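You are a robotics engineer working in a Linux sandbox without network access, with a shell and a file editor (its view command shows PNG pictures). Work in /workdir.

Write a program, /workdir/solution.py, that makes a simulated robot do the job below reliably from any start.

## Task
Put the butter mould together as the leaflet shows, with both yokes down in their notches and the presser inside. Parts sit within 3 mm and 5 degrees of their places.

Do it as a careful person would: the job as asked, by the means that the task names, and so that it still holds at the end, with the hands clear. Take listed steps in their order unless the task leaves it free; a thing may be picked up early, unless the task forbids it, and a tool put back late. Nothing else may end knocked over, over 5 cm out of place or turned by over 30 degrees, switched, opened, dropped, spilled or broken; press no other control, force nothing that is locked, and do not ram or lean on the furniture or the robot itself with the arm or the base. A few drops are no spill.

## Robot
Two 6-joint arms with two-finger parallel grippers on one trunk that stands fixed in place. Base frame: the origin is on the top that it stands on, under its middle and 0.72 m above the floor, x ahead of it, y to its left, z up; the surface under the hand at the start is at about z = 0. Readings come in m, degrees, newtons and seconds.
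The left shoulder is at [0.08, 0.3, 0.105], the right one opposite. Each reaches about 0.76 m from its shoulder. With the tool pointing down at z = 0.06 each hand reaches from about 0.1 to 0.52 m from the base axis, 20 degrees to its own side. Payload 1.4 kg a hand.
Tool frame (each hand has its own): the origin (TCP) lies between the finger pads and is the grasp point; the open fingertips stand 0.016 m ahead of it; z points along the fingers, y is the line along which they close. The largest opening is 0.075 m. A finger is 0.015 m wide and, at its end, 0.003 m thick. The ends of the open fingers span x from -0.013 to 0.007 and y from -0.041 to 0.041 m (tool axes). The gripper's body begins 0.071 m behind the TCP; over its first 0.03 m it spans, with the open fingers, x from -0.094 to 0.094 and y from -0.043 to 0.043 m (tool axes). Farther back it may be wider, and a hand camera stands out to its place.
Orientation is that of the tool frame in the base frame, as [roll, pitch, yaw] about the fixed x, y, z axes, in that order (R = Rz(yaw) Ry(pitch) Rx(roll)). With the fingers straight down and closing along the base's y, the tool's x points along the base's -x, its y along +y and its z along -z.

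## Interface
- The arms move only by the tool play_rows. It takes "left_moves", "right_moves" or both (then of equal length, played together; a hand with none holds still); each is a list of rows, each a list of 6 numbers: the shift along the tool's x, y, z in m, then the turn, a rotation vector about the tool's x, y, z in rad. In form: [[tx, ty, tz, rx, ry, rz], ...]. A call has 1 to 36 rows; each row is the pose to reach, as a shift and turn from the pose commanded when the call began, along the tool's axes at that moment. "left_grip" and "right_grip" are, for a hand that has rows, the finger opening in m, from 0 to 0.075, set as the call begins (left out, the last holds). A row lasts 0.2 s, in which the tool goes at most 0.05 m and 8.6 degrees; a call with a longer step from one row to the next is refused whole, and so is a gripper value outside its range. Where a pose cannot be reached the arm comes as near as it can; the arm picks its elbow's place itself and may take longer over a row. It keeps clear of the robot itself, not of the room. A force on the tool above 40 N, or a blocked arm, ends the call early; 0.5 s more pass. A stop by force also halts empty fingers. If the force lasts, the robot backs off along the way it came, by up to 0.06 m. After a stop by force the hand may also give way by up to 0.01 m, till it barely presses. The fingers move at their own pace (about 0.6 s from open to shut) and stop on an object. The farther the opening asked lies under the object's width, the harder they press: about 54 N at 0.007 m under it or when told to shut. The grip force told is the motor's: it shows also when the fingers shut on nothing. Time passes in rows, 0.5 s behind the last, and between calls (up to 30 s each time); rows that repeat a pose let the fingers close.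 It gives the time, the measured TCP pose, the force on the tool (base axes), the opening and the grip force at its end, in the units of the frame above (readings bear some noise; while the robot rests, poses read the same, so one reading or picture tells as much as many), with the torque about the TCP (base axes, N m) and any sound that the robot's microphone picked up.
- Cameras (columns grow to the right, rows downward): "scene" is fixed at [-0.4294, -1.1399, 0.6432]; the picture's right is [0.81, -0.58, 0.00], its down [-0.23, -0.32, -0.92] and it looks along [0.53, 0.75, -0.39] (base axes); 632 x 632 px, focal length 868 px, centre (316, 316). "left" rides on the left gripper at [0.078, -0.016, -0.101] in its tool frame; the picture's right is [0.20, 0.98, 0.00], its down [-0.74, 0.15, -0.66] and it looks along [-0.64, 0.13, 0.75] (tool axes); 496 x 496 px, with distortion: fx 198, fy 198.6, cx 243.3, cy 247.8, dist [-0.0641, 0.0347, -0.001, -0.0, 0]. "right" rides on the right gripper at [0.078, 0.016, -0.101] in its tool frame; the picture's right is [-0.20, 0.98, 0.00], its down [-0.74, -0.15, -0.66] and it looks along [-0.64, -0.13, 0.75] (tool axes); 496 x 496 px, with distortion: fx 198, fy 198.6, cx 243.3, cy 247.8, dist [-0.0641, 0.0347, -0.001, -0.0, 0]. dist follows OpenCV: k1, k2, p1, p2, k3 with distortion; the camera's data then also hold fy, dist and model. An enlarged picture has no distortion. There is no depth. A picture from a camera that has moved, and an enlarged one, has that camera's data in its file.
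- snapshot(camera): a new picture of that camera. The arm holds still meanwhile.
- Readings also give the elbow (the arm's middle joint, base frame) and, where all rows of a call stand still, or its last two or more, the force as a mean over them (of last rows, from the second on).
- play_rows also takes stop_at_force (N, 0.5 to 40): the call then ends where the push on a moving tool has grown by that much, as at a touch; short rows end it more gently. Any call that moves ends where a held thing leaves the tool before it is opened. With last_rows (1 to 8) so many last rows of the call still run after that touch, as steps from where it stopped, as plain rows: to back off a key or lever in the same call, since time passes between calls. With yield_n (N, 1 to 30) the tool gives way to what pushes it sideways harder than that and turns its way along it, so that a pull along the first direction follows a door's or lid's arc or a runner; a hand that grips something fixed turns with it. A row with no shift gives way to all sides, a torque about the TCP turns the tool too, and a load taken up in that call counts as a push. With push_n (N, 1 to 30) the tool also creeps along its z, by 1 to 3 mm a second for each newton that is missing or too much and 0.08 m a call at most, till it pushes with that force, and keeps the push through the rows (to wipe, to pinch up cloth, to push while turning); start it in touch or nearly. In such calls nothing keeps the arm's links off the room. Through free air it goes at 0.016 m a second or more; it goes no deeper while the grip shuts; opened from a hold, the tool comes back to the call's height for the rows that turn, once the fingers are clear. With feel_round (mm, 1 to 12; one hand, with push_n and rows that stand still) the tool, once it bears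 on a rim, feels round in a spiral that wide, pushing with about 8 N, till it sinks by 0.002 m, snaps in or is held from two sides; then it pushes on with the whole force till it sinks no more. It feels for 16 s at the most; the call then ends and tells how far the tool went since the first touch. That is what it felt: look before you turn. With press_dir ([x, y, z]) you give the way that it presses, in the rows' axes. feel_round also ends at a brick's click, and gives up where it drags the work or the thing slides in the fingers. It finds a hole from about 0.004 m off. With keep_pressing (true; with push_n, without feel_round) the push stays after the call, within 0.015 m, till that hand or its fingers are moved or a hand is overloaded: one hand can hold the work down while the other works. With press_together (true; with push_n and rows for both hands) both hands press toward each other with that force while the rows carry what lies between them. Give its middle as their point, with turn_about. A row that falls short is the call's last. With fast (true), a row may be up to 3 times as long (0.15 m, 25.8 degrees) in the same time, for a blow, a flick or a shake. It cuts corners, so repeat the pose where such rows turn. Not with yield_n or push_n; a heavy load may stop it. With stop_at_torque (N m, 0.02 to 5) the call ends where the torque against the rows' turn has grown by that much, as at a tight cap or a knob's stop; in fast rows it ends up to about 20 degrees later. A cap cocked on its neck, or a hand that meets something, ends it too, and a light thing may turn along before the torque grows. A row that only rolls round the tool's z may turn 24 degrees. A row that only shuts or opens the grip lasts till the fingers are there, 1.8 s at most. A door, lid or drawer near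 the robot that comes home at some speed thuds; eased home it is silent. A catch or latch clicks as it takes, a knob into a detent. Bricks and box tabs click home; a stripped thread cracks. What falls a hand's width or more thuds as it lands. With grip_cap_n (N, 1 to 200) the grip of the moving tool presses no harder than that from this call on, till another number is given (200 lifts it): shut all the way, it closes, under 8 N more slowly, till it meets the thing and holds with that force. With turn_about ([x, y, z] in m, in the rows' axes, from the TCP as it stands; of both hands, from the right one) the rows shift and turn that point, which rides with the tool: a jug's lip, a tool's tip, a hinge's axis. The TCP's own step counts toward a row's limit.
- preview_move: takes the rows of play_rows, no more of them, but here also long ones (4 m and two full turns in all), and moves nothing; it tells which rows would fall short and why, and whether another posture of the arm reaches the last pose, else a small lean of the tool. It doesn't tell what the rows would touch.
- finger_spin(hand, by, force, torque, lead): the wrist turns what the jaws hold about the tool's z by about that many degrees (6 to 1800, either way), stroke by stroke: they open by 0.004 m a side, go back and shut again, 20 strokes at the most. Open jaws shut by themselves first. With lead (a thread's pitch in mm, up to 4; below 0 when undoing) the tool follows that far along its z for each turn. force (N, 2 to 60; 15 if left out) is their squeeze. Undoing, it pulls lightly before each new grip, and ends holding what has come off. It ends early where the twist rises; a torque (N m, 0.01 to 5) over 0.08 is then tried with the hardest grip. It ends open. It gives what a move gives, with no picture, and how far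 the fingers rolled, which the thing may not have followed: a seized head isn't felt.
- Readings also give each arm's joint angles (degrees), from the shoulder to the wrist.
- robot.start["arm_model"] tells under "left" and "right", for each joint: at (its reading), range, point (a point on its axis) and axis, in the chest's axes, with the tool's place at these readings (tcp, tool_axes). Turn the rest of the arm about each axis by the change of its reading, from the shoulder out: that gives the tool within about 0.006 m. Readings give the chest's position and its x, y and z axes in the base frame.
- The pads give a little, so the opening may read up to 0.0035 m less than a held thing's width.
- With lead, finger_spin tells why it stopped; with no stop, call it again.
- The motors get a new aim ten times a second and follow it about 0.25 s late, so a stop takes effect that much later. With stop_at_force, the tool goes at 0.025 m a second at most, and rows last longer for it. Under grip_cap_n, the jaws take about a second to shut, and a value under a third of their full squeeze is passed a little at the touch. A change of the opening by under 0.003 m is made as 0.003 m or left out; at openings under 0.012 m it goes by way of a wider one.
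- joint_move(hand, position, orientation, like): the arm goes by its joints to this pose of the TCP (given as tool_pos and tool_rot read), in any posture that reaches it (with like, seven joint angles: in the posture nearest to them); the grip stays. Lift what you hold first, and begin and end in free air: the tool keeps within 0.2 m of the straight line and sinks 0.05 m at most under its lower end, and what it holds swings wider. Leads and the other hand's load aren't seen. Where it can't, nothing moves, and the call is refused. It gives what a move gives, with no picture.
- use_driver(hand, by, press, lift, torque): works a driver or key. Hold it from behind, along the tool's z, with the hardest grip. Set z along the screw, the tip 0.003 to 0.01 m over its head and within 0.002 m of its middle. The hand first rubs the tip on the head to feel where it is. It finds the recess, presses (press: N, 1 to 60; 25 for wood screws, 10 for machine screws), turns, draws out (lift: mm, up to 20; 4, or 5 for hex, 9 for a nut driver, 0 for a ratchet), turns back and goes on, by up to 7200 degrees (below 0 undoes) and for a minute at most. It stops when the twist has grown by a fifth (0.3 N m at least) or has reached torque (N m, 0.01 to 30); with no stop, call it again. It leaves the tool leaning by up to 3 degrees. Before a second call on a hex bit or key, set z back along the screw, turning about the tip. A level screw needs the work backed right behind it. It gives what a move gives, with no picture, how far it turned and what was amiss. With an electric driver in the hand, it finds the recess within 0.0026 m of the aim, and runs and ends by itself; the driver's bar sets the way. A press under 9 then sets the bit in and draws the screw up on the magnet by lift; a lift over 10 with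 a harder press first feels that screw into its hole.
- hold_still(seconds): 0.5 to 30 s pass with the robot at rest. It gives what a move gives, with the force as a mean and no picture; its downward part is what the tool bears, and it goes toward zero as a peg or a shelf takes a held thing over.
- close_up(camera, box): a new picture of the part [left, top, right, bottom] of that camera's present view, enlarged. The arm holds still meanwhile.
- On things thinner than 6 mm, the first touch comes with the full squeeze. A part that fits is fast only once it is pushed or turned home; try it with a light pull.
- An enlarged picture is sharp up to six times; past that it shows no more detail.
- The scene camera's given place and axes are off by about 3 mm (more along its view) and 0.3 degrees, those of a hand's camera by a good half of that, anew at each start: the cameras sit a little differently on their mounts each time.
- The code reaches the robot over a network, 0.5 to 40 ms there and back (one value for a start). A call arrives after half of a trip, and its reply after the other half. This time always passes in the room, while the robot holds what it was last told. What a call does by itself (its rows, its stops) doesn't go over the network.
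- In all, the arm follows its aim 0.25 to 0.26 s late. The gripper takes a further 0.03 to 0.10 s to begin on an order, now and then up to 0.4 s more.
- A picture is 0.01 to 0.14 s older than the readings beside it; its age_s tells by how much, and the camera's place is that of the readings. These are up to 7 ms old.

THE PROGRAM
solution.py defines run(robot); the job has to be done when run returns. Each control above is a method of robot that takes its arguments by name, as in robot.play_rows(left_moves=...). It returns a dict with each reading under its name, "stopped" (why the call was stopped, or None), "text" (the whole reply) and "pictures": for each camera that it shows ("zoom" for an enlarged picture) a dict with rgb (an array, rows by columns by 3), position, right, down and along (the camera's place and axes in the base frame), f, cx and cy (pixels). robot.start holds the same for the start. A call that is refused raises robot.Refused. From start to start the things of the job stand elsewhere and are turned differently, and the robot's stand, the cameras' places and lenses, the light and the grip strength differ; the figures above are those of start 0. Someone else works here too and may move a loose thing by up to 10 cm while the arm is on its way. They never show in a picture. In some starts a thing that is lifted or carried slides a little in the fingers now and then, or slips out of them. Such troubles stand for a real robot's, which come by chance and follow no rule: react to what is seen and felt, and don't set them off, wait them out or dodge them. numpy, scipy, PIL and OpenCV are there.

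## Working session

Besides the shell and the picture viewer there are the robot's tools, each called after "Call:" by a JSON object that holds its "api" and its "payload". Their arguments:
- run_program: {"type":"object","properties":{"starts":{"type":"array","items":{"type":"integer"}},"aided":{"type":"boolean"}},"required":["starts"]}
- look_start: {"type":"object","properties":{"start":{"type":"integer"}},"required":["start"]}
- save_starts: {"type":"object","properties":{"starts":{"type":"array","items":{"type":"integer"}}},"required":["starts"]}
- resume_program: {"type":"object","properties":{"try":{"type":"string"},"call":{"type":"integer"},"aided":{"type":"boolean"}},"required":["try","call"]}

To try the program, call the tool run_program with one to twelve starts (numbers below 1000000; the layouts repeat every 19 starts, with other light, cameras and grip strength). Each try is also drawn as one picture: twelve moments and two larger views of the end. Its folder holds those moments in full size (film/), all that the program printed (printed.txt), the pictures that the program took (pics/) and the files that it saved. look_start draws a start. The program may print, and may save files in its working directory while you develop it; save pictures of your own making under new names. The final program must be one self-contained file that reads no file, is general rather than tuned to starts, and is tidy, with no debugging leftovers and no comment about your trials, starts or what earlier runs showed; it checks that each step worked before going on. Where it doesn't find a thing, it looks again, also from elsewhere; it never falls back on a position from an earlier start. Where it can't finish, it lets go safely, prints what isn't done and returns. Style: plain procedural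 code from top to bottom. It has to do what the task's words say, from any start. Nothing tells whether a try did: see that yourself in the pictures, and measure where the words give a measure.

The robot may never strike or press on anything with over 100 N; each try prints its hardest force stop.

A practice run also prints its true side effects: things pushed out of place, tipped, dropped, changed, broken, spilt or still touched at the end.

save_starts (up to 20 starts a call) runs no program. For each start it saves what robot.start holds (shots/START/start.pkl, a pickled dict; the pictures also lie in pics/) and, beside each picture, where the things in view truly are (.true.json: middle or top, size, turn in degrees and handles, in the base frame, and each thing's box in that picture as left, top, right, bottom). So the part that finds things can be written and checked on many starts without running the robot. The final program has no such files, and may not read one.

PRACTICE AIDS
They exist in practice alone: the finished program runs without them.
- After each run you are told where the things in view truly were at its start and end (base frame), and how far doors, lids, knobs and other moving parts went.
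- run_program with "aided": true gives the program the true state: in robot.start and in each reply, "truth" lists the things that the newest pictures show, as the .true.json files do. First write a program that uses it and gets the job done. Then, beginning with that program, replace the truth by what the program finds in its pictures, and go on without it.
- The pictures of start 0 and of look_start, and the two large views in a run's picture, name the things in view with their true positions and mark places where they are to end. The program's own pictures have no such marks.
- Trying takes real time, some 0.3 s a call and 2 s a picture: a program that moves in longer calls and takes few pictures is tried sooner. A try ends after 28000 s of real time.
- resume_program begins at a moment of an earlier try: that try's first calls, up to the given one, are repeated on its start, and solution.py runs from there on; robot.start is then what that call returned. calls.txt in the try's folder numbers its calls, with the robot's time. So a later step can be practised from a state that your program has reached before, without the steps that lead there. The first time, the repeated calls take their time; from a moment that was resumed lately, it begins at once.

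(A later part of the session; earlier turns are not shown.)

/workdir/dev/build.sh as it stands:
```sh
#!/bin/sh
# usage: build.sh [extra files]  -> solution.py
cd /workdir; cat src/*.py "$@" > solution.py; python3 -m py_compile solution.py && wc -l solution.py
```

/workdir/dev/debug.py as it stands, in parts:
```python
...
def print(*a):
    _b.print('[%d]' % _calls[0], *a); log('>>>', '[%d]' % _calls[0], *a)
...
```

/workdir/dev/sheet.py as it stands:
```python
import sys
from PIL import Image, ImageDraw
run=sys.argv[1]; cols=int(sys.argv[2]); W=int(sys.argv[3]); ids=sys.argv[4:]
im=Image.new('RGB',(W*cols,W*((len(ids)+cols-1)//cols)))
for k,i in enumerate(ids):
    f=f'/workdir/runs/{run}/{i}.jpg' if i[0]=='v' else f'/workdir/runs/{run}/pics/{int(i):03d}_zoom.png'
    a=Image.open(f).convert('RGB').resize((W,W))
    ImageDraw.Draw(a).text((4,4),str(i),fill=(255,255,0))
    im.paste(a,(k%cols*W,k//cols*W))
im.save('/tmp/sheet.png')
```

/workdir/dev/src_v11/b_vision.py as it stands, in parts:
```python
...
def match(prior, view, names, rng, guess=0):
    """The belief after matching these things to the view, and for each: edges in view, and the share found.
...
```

```bash
cd /workdir; sed -n 100,330p src/b_vision.py; sed -n 140,401p src/d_plan.py
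```

```text
def as_tones(logs):
    return np.stack([logs.mean(-1), logs[..., 0] - logs[..., 2]], -1)


def make_view(belief, camera, picture, arms):
    """A picture with its camera, its tones against the bench, and what the robot leaves open of it."""
    colours = cv2.GaussianBlur(picture["rgb"].astype(np.float32), (0, 0), 0.7) + 12
    arm = arms.get(camera)
    view = {"camera": camera, "arms": copy.deepcopy(arms), "colours": colours, "given": camera_pose(picture),
            "f": picture["f"], "centre": np.array([picture["cx"], picture["cy"]]) - 0.5}
    hidden = np.zeros(colours.shape[:2], np.uint8)
    if arm:
        view["arms"][camera]["q"] = joints_for(arm, view["given"] @ inv(arm["mount"]))
        palm = corners([[-0.1, 0.021], [-0.058, 0.058], [-0.13, -0.066]])
        for points in fingers(arm["width"]) + [palm]:
            paint(hidden, view, moved(inv(arm["mount"]), points))
        rays = pixel_rays(view, np.indices(hidden.shape)[::-1].reshape(2, -1).T) @ arm["mount"][:3, :3].T
        hidden[(rays[:, 2] < -0.45 * rays[:, 0]).reshape(hidden.shape)] = 1
    balls = list(TRUNK_BALLS)
    for other in arms.values():
        if other is not arm:
            balls += [*np.c_[arm_balls(other, other["q"] + belief["offset"][other["hand"]], other["width"])],
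                      [*other["foot"][:3, 3], 0.06]]
    balls = np.array(balls)
    for middle, radius in zip(moved(from_world(belief, view), balls[:, :3]), balls[:, 3]):
        if middle[2] > 0.1:
            cv2.circle(hidden, project(view, middle).astype(int), int(radius * view["f"] / middle[2]), 1, -1)
    view["open"] = cv2.erode(1 - hidden, np.ones((7, 7), np.uint8), borderValue=0) > 0
    tones = as_tones(np.log(colours))
    grey = view["open"] & (np.abs(tones[..., 1]) < 0.2) & (np.abs(tones[..., 0] - 4.6) < 0.5)
    view["tones"] = tones - (np.median(tones[grey], 0) if grey.sum() > 500 else np.float32([4.65, 0]))
    return view


def from_world(belief, view):
    """The pose of the robot's frame in that of the view's camera."""
    arm = view["arms"].get(view["camera"])
    if arm:
        return inv(true_tool(belief, arm, arm["q"]) @ arm["mount"])
    return inv(view["given"] @ pose_of(belief["slack"][view["camera"]]))


def project(view, points):
    return points[..., :2] / np.maximum(points[..., 2:], 0.01) * view["f"] + view["centre"]


def pixel_rays(view, pixels):
    return np.c_[(pixels - view["centre"]) / view["f"], np.ones(len(pixels))]


def paint(mask, view, points):
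    if points[:, 2].max() > 0.02:
        cv2.fillConvexPoly(mask, cv2.convexHull(project(view, points).round().astype(np.int32)), 1)


def lookup(layer, pixels):
    """Values of a layer at pixels; outside it, those of its rim."""
    column = np.clip(pixels[..., 0] + 0.5, 0, layer.shape[1] - 1).astype(int)
    row = np.clip(pixels[..., 1] + 0.5, 0, layer.shape[0] - 1).astype(int)
    return layer[row, column]


def in_camera(belief, view):
    """The poses of the known things in the camera's frame, and the direction of up."""
    world = from_world(belief, view)
    poses = {name: world @ pose for name, pose in standing(belief).items()}
    for arm in view["arms"].values():
        if arm["load"]:
            poses[arm["load"]] = world @ true_tool(belief, arm, arm["q"]) @ belief["pose"][arm["load"]]
    return poses, world[:3, 2]


def cast(poses, up, rays):
    """For rays from the camera: how far the first thing is, in ray lengths, and its tone there."""
    reach = np.full(len(rays), np.inf)
    tone = np.zeros((len(rays), 2))
    for name, pose in poses.items():
        shape = shape_of(name)
        eye = inv(pose)[:3, 3]
        pace = 1 / (rays @ pose[:3, :3] + 1e-12)
        ends = (shape["bounds"] - eye[:, None]) * pace[:, :, None]
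        near = np.flatnonzero(ends.min(2).max(1).clip(0) < ends.max(2).min(1))
        ends = (shape["boxes"] - eye[:, None]) * pace[near, None, :, None]
        entries = ends.min(3)
        entry = entries.max(2)
        entry[(entry > ends.max(3).min(2)) | (entry < 0)] = np.inf
        first = entry.argmin(1)
        hit = entry.min(1) < reach[near]
        which = near[hit]
        axis = entries[hit, first[hit]].argmax(1)
        reach[which] = entry.min(1)[hit]
        lit = (-np.sign(pace[which, axis]) * (up @ pose[:3, :3])[axis]).clip(0)
        if name == "base" or name in IN_RACK:
            lit *= eye[2] + reach[which] / pace[which, 2] > 15 * MM
        top, upright, red = shape["tone"]
        tone[which] = np.c_[upright + (top - upright) * lit, np.full(len(which), red)]
    return reach, tone


def edge_points(pose, shape):
    """The edge samples of a shape in the frame of the camera that sees it at this pose."""
    points = moved(pose, shape["points"])
    aside = np.cross(points, pose[:3, 2])
    return points + shape["radii"] * aside / norm(aside, axis=1, keepdims=True)


def visible_edges(belief, view, names):
    """The edge samples of these things that should show, with the step in tone across each."""
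    poses, up = in_camera(belief, view)
    edges = {"name": [], "index": [], "step": [], "axis": [], "fellows": [], "own": []}
    for name in names:
        shape, pose = shape_of(name), poses[name]
        points = edge_points(pose, shape) + 0.1 * MM * shape["outward"] @ pose[:3, :3].T
        pixels = project(view, points)
        # The near half of what a hand holds lies before its fingers.
        own = (belief["on"][name] == view["camera"]) & (moved(belief["pose"][name], shape["points"])[:, 0] > 15 * MM)
        own &= ((pixels > 8) & (pixels < len(view["open"]) - 8)).all(1)
        index = np.flatnonzero((points[:, 2] > 0.03) & (own | lookup(view["open"], pixels)))
        index = index[cast(poses, up, points[index])[0] > 1]
        pixels, normals, _ = edge_geometry(view, pose, shape, index)
        step = np.zeros((len(index), 2))
        for shown, scene in ((True, poses), (False, {name: pose})):
            rows = lookup(view["open"], pixels) == shown
            for way in BOTH:
                step[rows] += way * cast(scene, up, pixel_rays(view, (pixels + way * 1.3 * normals)[rows]))[1]
        strong = norm(step, axis=1) > np.where(shape["radii"][index, 0], 0.4, 0.25)
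        index = index[strong]
        edges["name"] += [name] * len(index)
        edges["index"] += list(index)
        edges["step"] += list(step[strong])
        edges["axis"] += list(shape["along"][index].argmax(1))
        edges["fellows"] += list(np.bincount(shape["edge"][index])[shape["edge"][index]])
        edges["own"] += list(own[index])
    return {key: np.array(values) for key, values in edges.items()}


def edge_geometry(view, pose, shape, index):
    """Pixels and normals of edge samples, and how a shift of the sample moves it along the normal."""
    points = edge_points(pose, shape)[index]
    pixels = project(view, points)
    along = project(view, points + MM * shape["along"][index] @ pose[:3, :3].T) - pixels
    normals = along[:, ::-1] * [1, -1] / (norm(along, axis=1, keepdims=True) + 1e-9)
    depth = np.maximum(points[:, 2:], 0.01)
    return pixels, normals, np.c_[normals, -(normals * points[:, :2] / depth).sum(1)] * view["f"] / depth


def linearise(belief, view, edges):
    """Pixels and normals of the edges, and their motion along the normals with each unknown."""
    poses, _ = in_camera(belief, view)
    count, camera = len(edges["name"]), view["camera"]
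    carrier = inv(view["arms"][camera]["mount"]) if camera in HANDS else np.eye(4)
    pixels, normals, slope = np.zeros((count, 2)), np.zeros((count, 2)), np.zeros((count, 6 * len(SLOT)))
    for name in np.unique(edges["name"]):
        rows = np.flatnonzero(edges["name"] == name)
        shape, pose, index = shape_of(name), poses[name], edges["index"][rows]
        pixels[rows], normals[rows], pull = edge_geometry(view, pose, shape, index)
        movers = [(name, pose, 1), ((camera, "slack"), carrier, -1)]
        on = belief["on"][name]
        if on:
            movers.append(((on, "slack") if on in HANDS else on, pose @ inv(belief["pose"][name]), 1))
        for key, frame, sign in movers:
            along = sign * pull @ frame[:3, :3]
            lever = moved(inv(frame) @ pose, shape["points"][index])
            slope[np.ix_(rows, SLOT[key])] += np.c_[along, np.cross(lever, along)]
    for hand, arm in view["arms"].items():
        slope[:, SLOT[hand, "offset"]] = slope[:, SLOT[hand, "slack"]] @ jacobian(arm, arm["q"])
    return pixels, normals, slope


def profiles(view, edges, pixels, normals, reach):
    """Along each normal, every half pixel within reach: the gradient in the expected direction."""
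    offsets = np.arange(-2 * reach - 1, 2 * reach + 2) / 2
    line = pixels[:, None] + offsets[:, None] * normals[:, None]
    colours = 0
    for aside in (-1.2, 0, 1.2):
        spots = (line + aside * (normals[:, ::-1] * [1, -1])[:, None]).astype(np.float32)
        colours += cv2.remap(view["colours"], spots, None, cv2.INTER_CUBIC, borderMode=cv2.BORDER_REPLICATE)
    # A logarithm would shift an edge toward its dark side, so short profiles are only scaled.
    tones = as_tones(np.log(colours.clip(1)) if reach > 5 else colours / colours.mean(1, keepdims=True))
    direction = edges["step"] * [0.7, 1]
    direction /= norm(direction, axis=1, keepdims=True)
    shown = lookup(view["open"], line[:, 1:-1]) | edges["own"][:, None]
    return ((tones[:, 2:] - tones[:, :-2]) * direction[:, None]).sum(2) * shown


def ridges(gradient):
    return (gradient > 0.02) & (gradient >= maximum_filter1d(gradient, 5, axis=1))


def rough_change(belief, view, edges, rows, unknowns, rng):
    """Search some unknowns, within their covariance, for the change that best lays these edges on the picture's."""
    change = np.zeros(6 * len(SLOT))
    if len(rows) < 25:
        return change
    rows = rng.permutation(rows)[:350]
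    edges = {key: values[rows] for key, values in edges.items()}
    pixels, normals, slope = linearise(belief, view, edges)
    root = np.linalg.cholesky(belief["cov"][np.ix_(unknowns, unknowns)] + 1e-12 * np.eye(len(unknowns)))
    slope = slope[:, unknowns] @ root
    doubt = np.percentile(norm(slope, axis=1), 80)
    if doubt < 0.8:
        return change
    reach = int(min(4 * doubt + 4, 70))
    gradient = profiles(view, edges, pixels, normals, reach)
    marks = ridges(gradient) * (gradient / 0.07).clip(0, 1)
    marks[:, [0, -1]] = 0
    tries = rng.normal(size=(2500, len(unknowns))) * 1.2
    tries[0] = 0
    for scatter in (0.45, 0.28, 0.17, 0.1, 0.06, 0.04):
        blur = 2 * max(0.7, 0.8 * scatter * doubt)
        worth = (gaussian_filter1d(marks, blur, axis=1) * blur * 2.5).clip(0, 1).astype(np.float32)
        bins = (2 * (tries @ slope.T + reach) + 0.5).clip(0, 4 * reach).astype(int)
        score = worth[np.arange(len(rows)), bins].mean(1) - 1.4 * (tries ** 2).sum(1) / len(rows)
        best = tries[np.argsort(-score)[:30]]
        tries = np.vstack([best, np.zeros(len(unknowns)),
                           np.repeat(best, 25, 0) + scatter * rng.normal(size=(750, len(unknowns)))])
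    change[unknowns] = root @ best[0]
    return change


def nearest_ridges(view, edges, pixels, normals, reach):
    """How far along its normal each edge lies in the picture, and how clearly it shows."""
    gradient = profiles(view, edges, pixels, normals, reach + 1)
    offsets = np.arange(-2 * reach - 2, 2 * reach + 3) / 2
    worth = ridges(gradient) * gradient.clip(0, 0.15) * np.exp(-(offsets / reach) ** 2)
    peak = worth[:, 1:-1].argmax(1) + 1
    before, top, after = (gradient[np.arange(len(peak)), peak + i] for i in (-1, 0, 1))
    fine = (0.25 * (before - after) / np.minimum(before - 2 * top + after, -1e-6)).clip(-0.5, 0.5)
    return offsets[peak] + fine, (top / 0.06).clip(0, 1) * (worth[:, 1:-1].max(1) > 0)


          "presser": [(turn(y=102) @ turn(z=90), (0, 0, 81)), (turn(y=118.5), (0, 0, 81))]}


def jaws(kind, hold):
    return np.multiply(JAWS[kind][np.abs(hold[:3, 1]).argmax()], MM)


def grasps(kind):
    """Poses of the tool in a part's frame that keep the rest of the hand off it, and what each costs."""
    spins = range(0, 360, 20) if kind == "presser" else (0, 180)
    pinches = list(itertools.product({"side": (0, -25, 25), "end": (0, -7, 7)}.get(kind, [0]), range(-40, 41, 8)))
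    if kind == "end":
        pinches += [(16 * way, tilt * way) for way in BOTH for tilt in (45, 55, 70, 90)]
    poses, costs = [], []
    for about, (shift, tilt) in itertools.product(spins, pinches):
        tip = 16 * np.cos(tilt * DEG) + 4 * abs(np.sin(tilt * DEG))
        height = {"side": 52, "end": 54, "yoke": 28 + tip, "presser": 75}[kind]
        poses.append(at(shift, 0, height) @ turn(y=180 + tilt, z=about))
        costs.append(0.5 * (shift != 0))
    tilts = (0, 12, 24, 31, 38) if kind == "side" else (-30, -15, 0, 12, 24, 31, 38)
    on_fallen = itertools.product(FALLEN[kind], (0, 180), (0, 180), tilts, (2, 4.5))
    for (rotation, point), way, about, tilt, gap in on_fallen:
        # The back of a finger slopes, and needs room where it comes down upright beside an edge.
        tips = at(3 * (about > 0 and tilt == 0), 0, gap + 8 * abs(np.sin(tilt * DEG))) @ turn(y=180 + tilt)
        poses.append(turn(z=way) @ inv(laid(kind, rotation, point)) @ tips @ turn(z=about) @ at(1, 0, -16))
        costs.append(gap)
    poses, hull, balls = np.array(poses), SHAPES[kind]["hull"], LINK_BALLS[3]
    beyond = np.abs(moved(poses, balls[:, :3])[:, :, None] - hull.mean(2)) - np.ptp(hull, axis=2) / 2
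    clear = (norm(beyond.clip(0), axis=3).min(2) - balls[:, 3]).min(1) > 8 * MM
    return poses[clear], np.array(costs)[clear]


def slant_costs(stance, holds, limit=75):
    """What the hand's slant costs in each of these grasps on a part that stands like this on the bench."""
    tools, balls = stance @ holds, LINK_BALLS[3]
    slant = np.arccos(-tools[:, 2, 2].clip(-1, 1)) / DEG
    bottom = (moved(tools, balls[:, :3])[..., 2] - balls[:, 3]).min(1)
    return np.where((slant < limit) & (bottom > 5 * MM), (slant / 35) ** 2, np.inf)


def reach_cost(state, arm, tools):
    """For paths of tool poses: their joint readings and a cost that grows toward the limits of reach."""
    q = motor_joints(state["belief"], arm, tools)
    spare = np.nan_to_num(np.minimum(q - JOINT_LOW, JOINT_HIGH - q), nan=-1).min((-1, -2)) / DEG
    stretch = np.nan_to_num((55 - q[..., 2].min(-1) / DEG).clip(0) / 15)
    return q, np.where(spare > 0.7, 3 / spare.clip(1) + 2 * (3 - spare).clip(0) + stretch ** 2, np.inf)


def path_cost(state, arm, tools, openings, but=()):
    """The cost of reach and of narrow gaps for paths of tool poses; infinite where one cannot be taken."""
    q, cost = reach_cost(state, arm, tools)
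    for i in np.flatnonzero(np.isfinite(cost)):
        gap = clearance(state, arm, q[i], np.resize(openings, len(q))[i], but=but).min() / MM
        cost[i] += 4 / max(gap, 1.5) + 4 * max(1.5 - gap, 0) if gap > -3 else np.inf
    return cost


def approach(kind, poses):
    """Paths that come down on these poses, or lead off them, at right angles to their y."""
    up = [0, 0, 1] - poses[..., :3, 1] * poses[..., 2, 1, None]
    paths = np.repeat(poses[..., None, :, :], 4, -3)
    paths[..., :3, 3] += RISE[kind] * MM * np.c_[[1, 0.66, 0.33, 0]] * up[..., None, :]
    return paths


def descent(name, pose, holds):
    """The paths on which the tool comes down into these grasps on a part, each from above the part's top."""
    paths = approach(kind_of(name), pose @ holds)
    top = moved(pose, shape_of(name)["skin"])[:, 2].max()
    paths[..., 0, 2, 3] = paths[..., 0, 2, 3].clip(top + 24 * MM)
    return paths


def taking_cost(state, arm, name, pose, holds):
    """For each grasp, the cost of coming down on a part at this pose."""
    cost = np.where((pose @ holds)[:, 2, 2] < -0.3, 0, np.inf)
    usable = np.isfinite(cost)
    if usable.any():
        openings = [jaws(kind_of(name), hold)[1] for hold in holds[usable]]
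        cost[usable] = path_cost(state, arm, descent(name, pose, holds[usable]), openings, [name])
    return cost


# -------------------------------------------------------------- ways to fit
# The fits are closer than the arm is exact. So each part comes in askew and
# off to one side, and is then drawn against what it has to lie along. A way has
# a point of the part, the mirrorings that it allows, and that point's steps
# from its place: x, y, z, turns about x, y, z, newtons pressed down, and rows.

EITHER_END = [(1, 1), (-1, 1)]
ANY_CORNER = list(itertools.product(BOTH, BOTH))
WAYS = {
    # A lower corner dips into the groove and is drawn to the groove's wall and end.
    "side": ((92, 6, 0), ANY_CORNER, [
        (-5, -4, 22, -6, 2.5, 0, 0, 0), (-5, -4, 11, -6, 2.5, 0, 0, 4), (-5, -4, 8, -6, 2.5, 0, 2, 3),
        (-4, 9, 7, -6, 2.5, 0, 2, 6), (-2, 7, 4, -1, 2.5, 0, 1.5, 5), (13, 2, 4, 0, 2, 0, 0.5, 7),
        (11, 1, 2, 0, 0, 0, 2, 4)]),
    # One edge enters its housing askew and is the hinge for the other; the sides give way and close on it.
    "end": ((33.4, -5, 0), EITHER_END, [
        (-4, 5, 88, 0, 0, 45, 0, 0), (-4, 5, 63, 0, 0, 45, 0, 6), (1.5, 5, 63, 0, 0, 45, 0, 3),
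        (1.5, 2.5, 63, 0, 0, 30, 0, 4), (1.5, -0.5, 63, 0, 0, 20, 0, 3), (1.5, -3, 63, 0, 0, 3, 0, 6),
        (0, -3, 61, 0, 0, 2, 0, 3), (0, -2, 58, 0, 0, -3, 0, 7), (0, 0, 54, 0, 0, 0, 0, 4)]),
    # One leg hooks behind a side, the other follows, and the bar, tipped, slides along the sides into the notches.
    "yoke": ((42.5, 0, 0), ANY_CORNER, [
        (6, -9, 43, -18, 11, 0, 0, 0), (6, -9, 22, -18, 11, 0, 0, 6), (-2.5, -9, 22, -18, 11, 0, 0, 4),
        (-1.5, -13, 18, -18, 0, 0, 0, 6), (0, -14, 6, -18, 0, 0, 2, 6), (0, 2, 2, -18, 0, 0, 2, 10),
        (0, 5, 1.5, -2, 0, 0, 3, 12)]),
    # A corner dips into the mould and is drawn into the mould's corner.
    "presser": ((54, 29, 0), ANY_CORNER, [
        (-6, -6, 80, -9, 5, 0, 0, 0), (-6, -6, 61, -9, 5, 0, 1, 6), (3, 3, 60, -9, 5, 0, 1, 4),
        (2, 2, 54, 0, 0, 0, 1, 6), (0, 0, 44, 0, 0, 0, 0, 3)]),
}


def way_of(kind, mirror, every_row=False):
    """The poses of a part in the frame of its place along its mirrored way, and the forces that press it down."""
    point, _, steps = WAYS[kind]
    sx, sy = mirror
    point = at(*np.multiply(point, (sx, sy, 1)))
    steps = np.array(steps) * (sx, sy, 1, sy, sx, sx * sy, 1, 1)
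    if every_row:
        steps = np.vstack([np.linspace(a, b, int(b[7]) + 1)[1:] for a, b in zip(steps[:-1], steps[1:])])
    return np.array([point @ at(*step[:3]) @ turn(*step[3:6]) @ inv(point) for step in steps]), steps[:, 6]


def seated(state, kind):
    return [name for name, on in state["belief"]["on"].items() if on == "base" and kind_of(name) == kind]


def free_seats(state, kind):
    """The places in the base's frame that are still empty for this kind."""
    taken = [state["belief"]["pose"][name] for name in seated(state, kind)]
    return [seat for seat in SEATS[kind] if all(norm((seat - pose)[:2, 3]) > 0.02 for pose in taken)]


def fitting_costs(state, arm, name, holds, limit):
    """The choices of place, way round and mirroring for a part, and the cost of each with each grasp, up to a limit."""
    kind, base = kind_of(name), state["belief"]["pose"]["base"]
    choices = list(itertools.product(free_seats(state, kind), SAME[kind], WAYS[kind][1]))
    beside = [name] + (["end 1", "end 2"] if kind == "yoke" else [])
    costs = np.tile(slant_costs(at(z=50), holds, 50), (len(choices), 1))
    usable = np.isfinite(costs[0])
    for cost, (seat, same, mirror) in zip(costs, choices if usable.any() else ()):
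        poses = np.concatenate([base @ seat @ way_of(kind, mirror)[0], approach(kind, base @ seat)]) @ same
        cost[usable] += path_cost(state, arm, poses @ holds[usable, None], (JAWS[kind][1][0] + 4) * MM, beside)
    return choices, np.where(costs < limit + state["setbacks"], costs, np.inf)


def resting_spots(state, arm, name, stance):
    """Poses on the bench, with room around them, at which a part can wait like this for a new grasp."""
    spots = corners([np.arange(140, 520, 20), np.arange(-520, 521, 26), np.arange(0, 360, 20)])
    poses = np.array([at(x, y) for x, y, _ in spots]) @ spin(2, spots[:, 2] * DEG)
    x, y, _ = moved(stance, shape_of(name)["skin"]).T
    outline = corners([np.linspace(x.min(), x.max(), 6), np.linspace(y.min(), y.max(), 3), [0.015]])
    return poses[distances(state, obstacles(state, arm, [name]), moved(poses, outline)).min(1) > 30 * MM] @ stance


def spot_for(state, name, spots, down, up):
    """The cost, the grasp's index and the spot with which a part is best set down and taken anew.

    down and up list the grasps for these two steps, each as its cost, arm, pose and index.
    """
    def cheapest(options):
        options = sorted(options, key=lambda option: option[0])[:14]
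        table = np.array([cost + reach_cost(state, arm, approach(kind_of(name), spots @ hold)[:, [0, -1]])[1]
                          for cost, arm, hold, _ in options])
        return table.min(0), [options[i] for i in table.argmin(0)]

    (down_cost, down), (up_cost, up) = cheapest(down), cheapest(up)
    total = down_cost + up_cost + norm((spots - state["belief"]["pose"]["base"])[:, :2, 3], axis=1)
    total += state["setbacks"] * state["rng"].random(len(spots))
    best = np.inf, None, None
    for i in np.argsort(total)[:150]:
        if total[i] < best[0]:
            cost = sum(cost + taking_cost(state, arm, name, spots[i], hold[None])[0]
                       for cost, arm, hold, _ in (down[i], up[i]))
            best = min(best, (cost, down[i][3], spots[i]), key=lambda option: option[0])
    return best


def best_spot(state, arm, name, holds, costs, onward):
    """Where to set down a part held in one of these grasps: upright, or else so that it can be got upright.

    onward gives for each hand the cost of fitting with each of the kind's grasps. Gives cost, grasp's index and pose.
    """
    usual, own = grasps(kind_of(name))
    best = np.inf, None, None
    for level, stances in enumerate(STANCES[kind_of(name)]):
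        for stance in stances:
            down = [(cost + 10 * level, arm, holds[i], i)
                    for i, cost in enumerate(costs + slant_costs(stance, holds)) if np.isfinite(cost)]
            up = [(cost, state["arms"][hand], usual[i], i) for hand in onward
                  for i, cost in enumerate(onward[hand] + slant_costs(stance, usual)) if np.isfinite(cost)]
            spots = resting_spots(state, arm, name, stance) if down and up else []
            if len(spots):
                best = min(best, spot_for(state, name, spots, down, up), key=lambda option: option[0])
        if best[0] < 10 * (level + 1) + np.min(costs):
            break
        onward = dict.fromkeys(HANDS, own + np.min([slant_costs(stance, usual) for stance in stances], 0))
    return best


def onward_costs(state, name):
    """For each hand, the cost of fitting a part with each of its kind's grasps."""
    holds, own = grasps(kind_of(name))
    costs = {hand: own + fitting_costs(state, arm, name, holds, 11)[1].min(0) for hand, arm in state["arms"].items()}
    if not np.isfinite(list(costs.values())).any():
        raise Setback(f"no grasp gets {name} to its place")
    return costs


def choose_grasp(state, names):
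    """The arm, part and grasp to go on with, if any: to fit the part at once, or else to stand it nearer."""
    belief, kind = state["belief"], kind_of(names[0])
    holds, own = grasps(kind)
    onward = {name: onward_costs(state, name) for name in names}
    # An end is the same upside down.
    flips = [np.eye(4), at(z=75) @ turn(x=180)] if kind == "end" else [np.eye(4)]
    taking, options = {}, []
    for name, hand, flip in itertools.product(names, HANDS, range(len(flips))):
        cost = taking_cost(state, state["arms"][hand], name, belief["pose"][name] @ flips[flip], holds)
        taking[name, hand, flip] = cost + [state["tried"].count((name, hand, index)) for index in range(len(holds))]
        cost = taking[name, hand, flip] + onward[name][hand]
        options.append((cost.min(), name, hand, flip, cost.argmin()))
    if min(options)[0] > 6:
        for (name, hand, flip), cost in taking.items():
            cost, index, _ = best_spot(state, state["arms"][hand], name, holds, cost + own, onward[name])
            options.append((cost + 3, name, hand, flip, index or 0))
    cost, name, hand, flip, index = min(options)
    if not np.isfinite(cost):
        return None
    if flip:
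        put(belief, name, belief["pose"][name] @ flips[flip], spread(3, 3, 3, 3, 3, 3, SHAPES[kind]["middle"]))
    state["tried"].append((name, hand, index))
    return state["arms"][hand], name, holds[index]


# The fingertips' path in a push: how far past the part's rear, and how high.
PUSH = [(-20, 70), (-20, 35), (-20, 0), (5, 0), (30, 0), (55, 0), (45, 70)]


def choose_push(state, name):
    """The arm and the path of its shut fingers that best push a part into the open, and within easy reach."""
    rng = state["rng"]
    points = moved(state["belief"]["pose"][name], shape_of(name)["faces"][0])
    best = np.inf, None, None
    for arm, point in itertools.product(state["arms"].values(), rng.choice(points, 600)):
        frame = at(*point[:2] / MM, max(point[2] / MM - 6, 3)) @ spin(2, rng.uniform(0, 2 * np.pi))
        along, aside, _ = moved(inv(frame), points).T / MM
        rear = along[np.abs(aside) < 12].min()
        hand = turn(z=rng.uniform(0, 360)) @ turn(y=180 + rng.normal() * 25) @ at(z=-16)
        tools = frame @ [at(rear + x, 0, z) for x, z in PUSH] @ hand
        shifted = points[::4] + np.multiply.outer([0, 12, 30, 55], frame[:3, 0])[:, None] * MM
        room = distances(state, obstacles(state, arm, [name]), shifted).min(1) / MM
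        if room.min() > min(room[0] - 1, 10):
            off_reach = abs(norm((shifted[-1].mean(0) - arm["foot"][:3, 3])[:2]) / MM - 300)
            cost = abs(aside.mean()) / 10 + off_reach / 40 - min(room[-1], 50) / 8
            if cost < best[0]:
                cost += path_cost(state, arm, tools[None, :3], 0)[0]
                cost += path_cost(state, arm, tools[None, 3:], 0, [name])[0]
                best = min(best, (cost, arm, tools), key=lambda option: option[0])
    return best[1:]
```

```bash
cd /workdir; cat > dev/x_text.py <<'EOF'


def run(robot):
    print(robot.start["text"]); print(robot.start.get("stopped"))
    for i in range(3):
        r = robot.hold_still(seconds=0.5); print(r["left_grip_width"], r["right_grip_width"], r["left_grasp_force"], r["right_grasp_force"])
    for c in ("left", "right", "scene"): robot.snapshot(camera=c)
EOF
dev/build.sh dev/x_text.py
```

```text
2163 solution.py
```

Call:
{"api": "resume_program", "payload": {"try": "053_start5010", "call": 41, "aided": true}}

```text
start 5010: the program ran to its end; ended at 92 s after 6 calls; force stops 0; side effects: none; picture: runs/054_start5010/film.png
truly, at the start (base frame, m): carved mould base middle [0.317, 0.002, 0.011], turned 126.0 degrees; mould side middle [0.345, 0.268, 0.046], turned 0.0 degrees; mould end middle [0.325, -0.184, 0.046], turned -90.0 degrees; mould yoke middle [0.408, 0.413, 0.019], turned 63.0 degrees; mould side middle [0.345, 0.212, 0.046], turned 0.0 degrees; mould end middle [0.325, -0.236, 0.046], turned -90.0 degrees; mould yoke middle [0.247, 0.159, 0.019], turned 77.0 degrees; butter presser middle [0.389, -0.37, 0.05], turned -35.0 degrees; leaflet middle [0.652, -0.102, 0.133], turned -79.0 degrees; butter crock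 middle [0.695, -0.46, 0.045], turned -90.0 degrees; cream crock middle [0.685, 0.5, 0.075], turned -90.0 degrees
truly, at the end (base frame, m): carved mould base middle [0.317, 0.002, 0.011], turned 126.0 degrees; mould side middle [0.345, 0.268, 0.046], turned 0.0 degrees; mould end middle [0.325, -0.184, 0.046], turned -90.0 degrees; mould yoke middle [0.408, 0.413, 0.019], turned 63.0 degrees; mould side middle [0.344, 0.025, 0.055], turned -54.0 degrees; mould end middle [0.325, -0.236, 0.046], turned -90.0 degrees; mould yoke middle [0.247, 0.159, 0.019], turned 77.0 degrees; butter presser middle [0.389, -0.37, 0.05], turned -35.0 degrees; leaflet middle [0.652, -0.102, 0.133], turned -79.0 degrees
t: 89.3
left_tool_pos: [0.3535, 0.0357, 0.1139]
left_tool_rot: [-170.0, 10.4, 129.2]
left_wrist_force: [-2.3, -0.3, 0.0]
left_moment: [0.06, 0.02, 0.02]
left_grip_width: 0.0
left_grasp_force: 36.1
left_joint angles: [38.4, 30.1, 0.0, 68.5, 73.4, 78.0, -12.5]
left_elbow: [0.1799, 0.205, 0.3329]
right_tool_pos: [0.1417, -0.5255, 0.1983]
right_tool_rot: [-179.9, 11.0, 110.2]
right_wrist_force: [-0.5, -0.2, 1.4]
right_moment: [0.03, 0.02, 0.02]
right_grip_width: 0.075
right_grasp_force: 0.1
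right_joint angles: [-70.0, -5.1, 0.0, 91.7, 82.5, 90.0, -0.2]
right_elbow: [0.0591, -0.2969, 0.368]
left joints allow a turn about the tool's z of: [110.0, -130.0]
chest position: [0.0001, -0.0002, 0.1052]
chest axes: [[1.0, 0.0, 0.0], [0.0, 1.0, 0.0], [0.0, 0.0, 1.0]]
stopped in row 9 (left hand): the held thing left the tool; the commanded pose is now the measured one
stopped in row 9 (left hand): the held thing left the tool; the commanded pose is now the measured one
0.0 0.075 35.9 0.0
0.0 0.075 36.2 0.1
0.0 0.075 36.2 0.1
```

```bash
cd /workdir; cp dev/solution_053.py solution.py; python dev/sheet.py 053_start5010 3 460 27 29 33 35 36 48; sed -n 15,42p runs/053_start5010/calls.txt | tr '\n' ';'
```

```text
15 42.5 s play_rows;16 42.6 s close_up;17 46.1 s play_rows;18 46.1 s close_up;19 49.7 s play_rows;20 54.6 s play_rows;21 54.6 s close_up;22 56.8 s play_rows;23 59.5 s play_rows;24 59.5 s close_up;25 61.2 s play_rows;26 62.3 s play_rows;27 63.9 s play_rows;28 66.0 s play_rows;29 66.0 s close_up;30 68.9 s play_rows;31 72.9 s play_rows;32 77.2 s play_rows;33 77.2 s close_up;34 80.5 s play_rows;35 80.5 s close_up;36 80.8 s close_up;37 83.3 s play_rows;38 84.6 s play_rows;39 85.9 s play_rows;40 87.3 s play_rows;41 89.3 s play_rows;42 90.0 s joint_move;Traceback (most recent call last):
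  File "/workdir/dev/sheet.py", line 7, in <module>
    a=Image.open(f).convert('RGB').resize((W,W))
      ~~~~~~~~~~^^^
    fp = builtins.open(filename, "rb")
FileNotFoundError: [Errno 2] No such file or directory: '/workdir/runs/053_start5010/pics/029_zoom.png'
```

View /tmp/sheet.png

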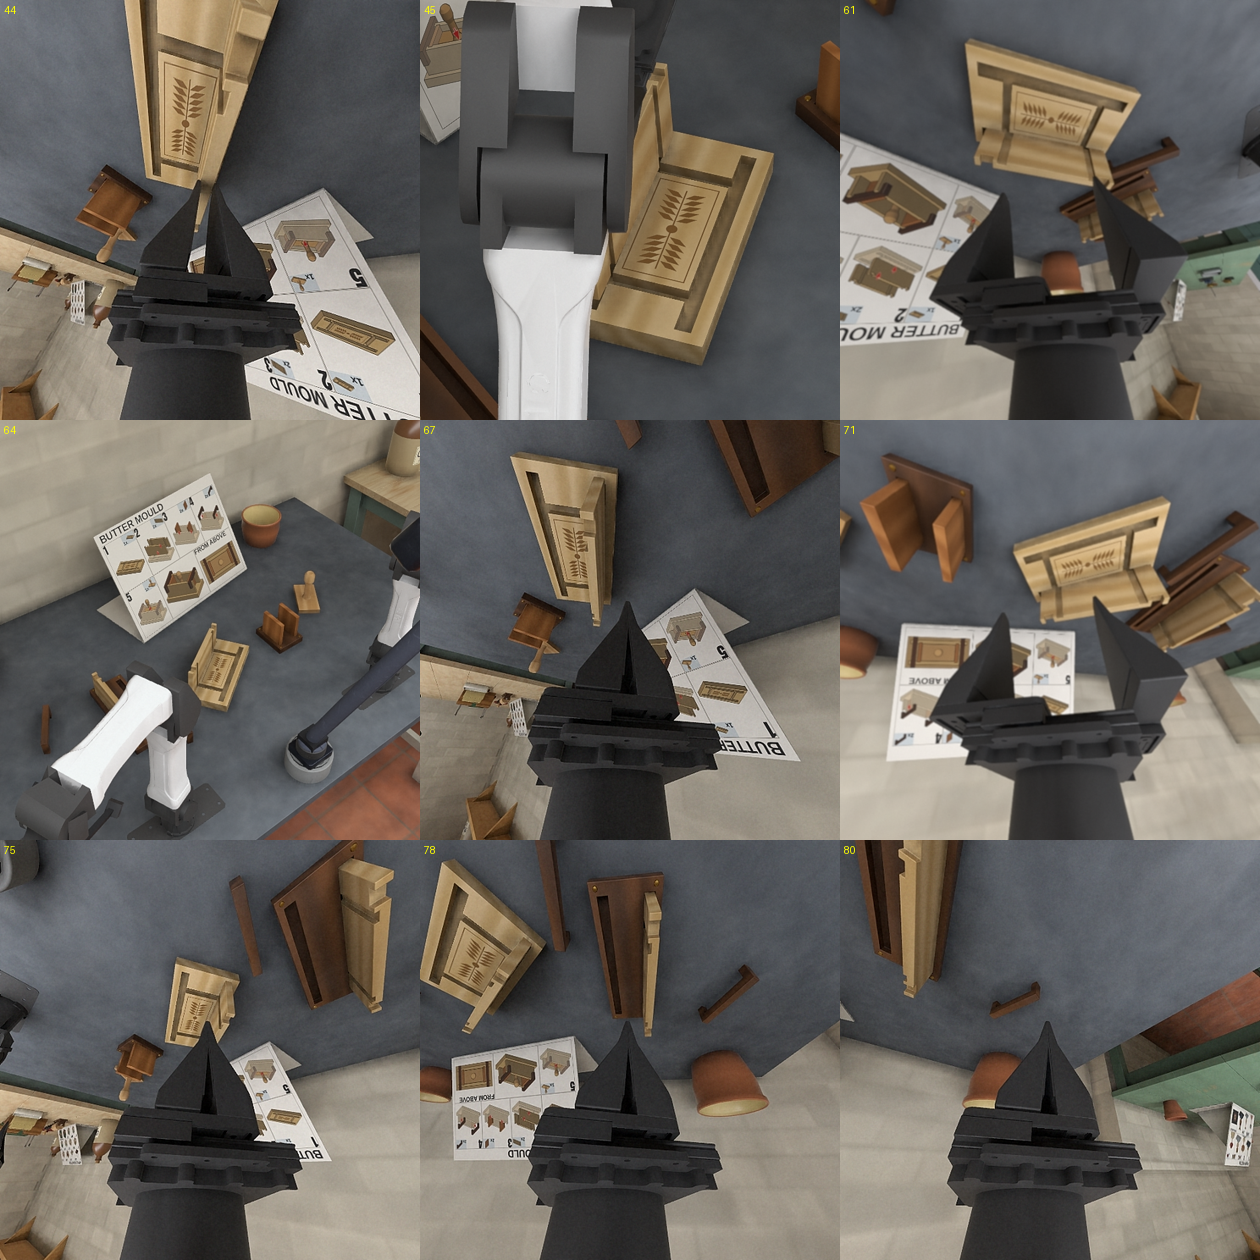

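```bash
cd /workdir; ls runs/053_start5010/pics | grep zoom.png | head -16 | tr '\n' ' '; python dev/sheet.py 053_start5010 3 420 $(ls runs/053_start5010/pics | grep zoom.png | sed -n 8,13p | cut -c1-3)
```

```text
006_zoom.png 009_zoom.png 011_zoom.png 014_zoom.png 018_zoom.png 020_zoom.png 023_zoom.png 027_zoom.png 030_zoom.png 036_zoom.png 042_zoom.png 044_zoom.png 045_zoom.png 061_zoom.png 064_zoom.png 067_zoom.png 
```

View /tmp/sheet.png

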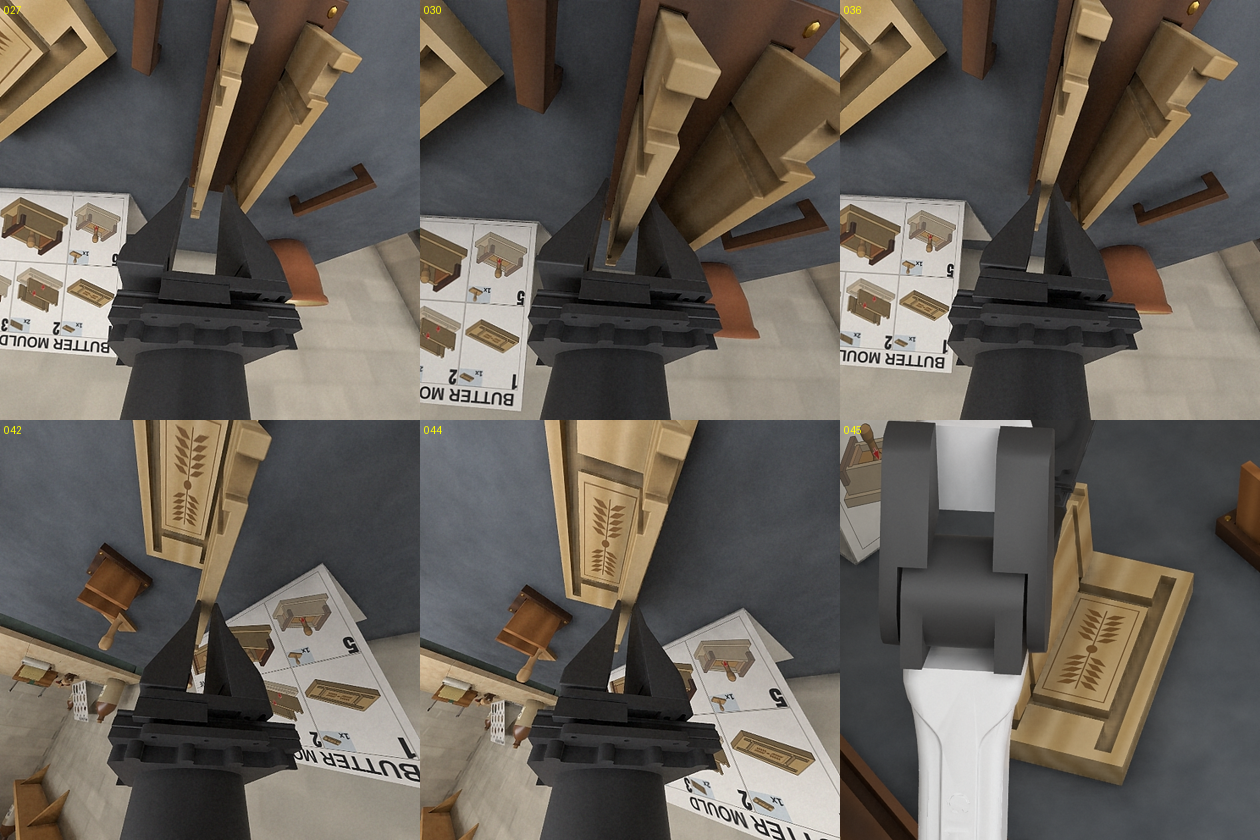

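```bash
cd /workdir; cat > /tmp/h.py <<'EOF'
import glob,re,numpy as np
rows=[]
for f in sorted(glob.glob('runs/0[345]*/log.txt')):
    L=open(f).read().split('\n')
    for i,l in enumerate(L):
        m=re.match(r' fit (\w+).*hold \[(.*)\]',l)
        if m:
            h=np.array(m.group(2).split(),float); k=m.group(1)
            out='ok'
            for l2 in L[i+1:]:
                if l2.startswith('TAKE') or l2.startswith(' fit') or l2.startswith('STAND'): break
                if '>>>' in l2 and 'Setback' in l2: out=l2[:90]; break
            rows.append((k,h[2],f.split('/')[1],out))
for k,lim in (('side',58),('end',60),('yoke',47),('presser',81)):
    r=sorted([x for x in rows if x[0]==k],key=lambda x:x[1]); print(k,len(r),'median',np.median([x[1] for x in r]))
    for x in r:
        if x[1]>lim: print('  ',x[1:])
EOF
python /tmp/h.py; sed -n 1,140p src/d_plan.py
```

```text
side 167 median 51.6
   (np.float64(58.4), '030_start64', 'ok')
   (np.float64(69.9), '045_start3015', 'ok')
   (np.float64(70.4), '041_start2002', 'ok')
   (np.float64(70.5), '037_start2006', 'ok')
   (np.float64(70.8), '037_start2006', '>>> [47] Setback: side 2 did not go home')
   (np.float64(74.1), '052_start3015', 'ok')
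   (np.float64(74.4), '052_start3015', 'ok')
   (np.float64(74.9), '052_start2009', 'ok')
   (np.float64(88.2), '035_start1007', '>>> [47] Setback: side 2 did not go home')
   (np.float64(94.1), '035_start1007', 'ok')
end 166 median 54.0
   (np.float64(61.4), '051_start3016', 'ok')
   (np.float64(61.8), '052_start4005', 'ok')
   (np.float64(72.9), '030_start66', '>>> [165] Setback: end 1 has left the fingers')
yoke 640 median 43.1
presser 62 median 74.9
   (np.float64(108.2), '031_start69', '>>> [421] Setback: presser did not go home')


# --------------------------------------------------------------- obstacles

CELL = 0.01
FAR_BENCH = np.arange(0.45, 0.85, CELL), np.arange(-0.85, 0.85, CELL)
CLUTTER_HEIGHT = 0.16
SAFE_HEIGHT = 0.105


def note_bench(state, view):
    """Note which cells of the bench's far part a view shows bare, and which covered by something unknown."""
    belief = state["belief"]
    pixels = project(view, moved(from_world(belief, view), corners([*FAR_BENCH, [0]])))
    known = cv2.dilate(explained(belief, view).astype(np.uint8), np.ones((9, 9), np.uint8)) > 0
    shown = lookup(view["open"] & ~known, pixels)
    bright, red = lookup(view["tones"], pixels).T
    bare = (np.abs(red) < 0.17) & (bright < 0.3)
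    state["bare"] = state["bare"] | shown & bare
    state["covered"] = state["covered"] | shown & ~bare
    blocked = (state["covered"] & ~state["bare"]).reshape(len(FAR_BENCH[0]), -1).astype(np.uint8)
    blocked = cv2.morphologyEx(blocked, cv2.MORPH_OPEN, np.ones((3, 3), np.uint8))
    blocked[-1] = 1
    state["free"] = distance_transform_edt(1 - blocked) * CELL


def obstacles(state, arm, but):
    """Boxes, as pose and half sizes, for the things and the robot's own posts."""
    posts = [(at(z=55), [55, 55, 60]), (TRUNK @ at(z=260), [35, 35, 280])]
    posts += [(other["foot"] @ at(z=150), [75, 75, 260]) for other in state["arms"].values() if other is not arm]
    boxes = [(pose, np.array(half) * MM) for pose, half in posts]
    for name, pose in standing(state["belief"]).items():
        if name not in but:
            for box in shape_of(name)["hull"]:
                boxes.append((pose @ at(*box.mean(1) / MM), np.ptp(box, axis=1) / 2 + 8 * MM * (name == "leaflet")))
    return boxes


def distances(state, boxes, points):
    """How far points are from the nearest box or unknown thing."""
    flat = points.reshape(-1, 3)
    cells = (flat[:, [1, 0]] - [FAR_BENCH[1][0], FAR_BENCH[0][0]]) / CELL
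    aside = lookup(state["free"], cells) + (FAR_BENCH[0][0] - flat[:, 0]).clip(0) - 15 * MM
    nearest = np.hypot(aside.clip(0), (flat[:, 2] - CLUTTER_HEIGHT).clip(0))
    flat = flat.astype(np.float32).T
    for pose, half in boxes:
        local = inv(pose).astype(np.float32)
        beyond = np.abs(local[:3, :3] @ flat + local[:3, 3:]) - half[:, None].astype(np.float32)
        nearest = np.minimum(nearest, norm(beyond.clip(0), axis=0) + beyond.max(0).clip(None, 0))
    return nearest.reshape(points.shape[:-1])


def clearance(state, arm, q, opening, load=None, but=()):
    """At each of these joint readings, the gap between the arm, with any points that it carries, and the room."""
    points, radii = arm_balls(arm, q + state["belief"]["offset"][arm["hand"]], opening)
    if load is not None:
        points = np.concatenate([points, moved(true_tool(state["belief"], arm, q), load)], -2)
        radii = np.r_[radii, np.zeros(len(load))]
    off_foot = norm(points[..., :2] - arm["foot"][:2, 3], axis=-1) - 0.07
    off_foot[..., :len(LINK_BALLS[0]) + len(LINK_BALLS[1])] = np.inf
    return (np.min([distances(state, obstacles(state, arm, but), points), points[..., 2], off_foot], 0) - radii).min(-1)


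def load_points(state, arm):
    name = arm["load"]
    return moved(state["belief"]["pose"][name], shape_of(name)["skin"]) if name else None


# ------------------------------------------------------------------ travel

def lifted(arm, q):
    """Joint angles with the tool above its pose at q, nearer to the shoulder or not."""
    tool = tool_at(arm, q)
    inward = (arm["foot"] - tool)[:2, 3]
    shifts = [at(*inward / norm(inward) * back, up)
              for up in (0, 30, 60, 100, 150) for back in (0, 40, 90) if up >= back / 2]
    options = joints_for(arm, np.array(shifts) @ tool).clip(JOINT_LOW + 2 * DEG, JOINT_HIGH - 2 * DEG)
    return [q, *options[np.isfinite(options).all(1)][1:]]


def lowest(state, arm, q):
    """The height of the lowest point of the hand and of what it holds."""
    points = FINGER if arm["load"] is None else np.vstack([FINGER, load_points(state, arm)])
    return moved(true_tool(state["belief"], arm, q), points)[..., 2].min()


def route(state, arm, goal, opening):
    """The joint angles through which the arm best gets to a goal: clear of everything, and high if it can."""
    load = load_points(state, arm)

    def gaps(a, b):
        line = np.vstack([a, stepped(arm, [a, b], 0.35)])
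        return clearance(state, arm, line, opening, load)

    def leads_out(end, via):
        line = gaps(end, via)
        return line.min() > min(line[0] - 2 * MM, 15 * MM)

    def best_of(paths):
        best, best_worth = None, 0
        for path in paths:
            legs = list(zip(path[:-1], path[1:]))
            too_low = 0.1 * max(SAFE_HEIGHT - min(lowest(state, arm, np.linspace(a, b, 5)) for a, b in legs), 0)
            if min(clearance(state, arm, np.array(path), opening, load).min(), 35 * MM) - too_low > best_worth:
                gap = min(35 * MM, *(gaps(a, b).min() for a, b in legs))
                if gap > 6 * MM and gap - too_low > best_worth:
                    best, best_worth = [*path, goal], gap - too_low
        return best

    def around(q):
        return (q + state["rng"].normal(size=6) * 15 * DEG).clip(JOINT_LOW, JOINT_HIGH)

    def ways_out(end):
        vias = [via for via in lifted(arm, end) if leads_out(end, via)]
        if clearance(state, arm, np.array(vias), opening, load).max() < 15 * MM:
            vias += [via for via in map(around, [vias[-1], end] * 60) if leads_out(end, via)][:12]
        return vias

    pairs = sorted(itertools.product(ways_out(arm["q"]), ways_out(goal)),
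                   key=lambda pair: norm(pair[0] - arm["q"]) + norm(pair[1] - goal))
    detours = ((a, around((a + b) / 2), b) for a, b in itertools.islice(itertools.cycle(pairs), 300))
    path = best_of(pairs) or best_of(detours)
    if not path:
        raise Setback(f"the {arm['hand']} arm has no clear way")
    return path


# ------------------------------------------------------------------ grasps
# For each of a part's axes along which the fingers can close: its thickness there,
# and the opening that they come and go with. A side that lies flat is too wide for
# them, and is taken by the horn beside a notch.

JAWS = {"side": {0: (6.5, 14.5), 1: (12, 30)}, "end": {0: (66.8, 75), 1: (10, 28)},
        "yoke": {1: (14, 30), 2: (16, 32)}, "presser": {0: (28, 44), 1: (28, 44)}}
RISE = {"side": 60, "end": 60, "yoke": 40, "presser": 52}
# How a fallen part lies, with what is to come up pointing along x, and the point over which the fingertips end.
FALLEN = {"side": [(turn(y=90) @ turn(z=90), (88.75 * s, 0, 75.7)) for s in BOTH],
          "end": [(turn(y=90) @ turn(z=90), (0, 0, z)) for z in (52, 34)],
          "yoke": [(turn(x=a), (x, 0, 30)) for a in (90, -90) for x in (18, -10)] + [(turn(x=180), (20, 0, 0))],
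          "presser": [(turn(y=102) @ turn(z=90), (0, 0, 81)), (turn(y=118.5), (0, 0, 81))]}
```

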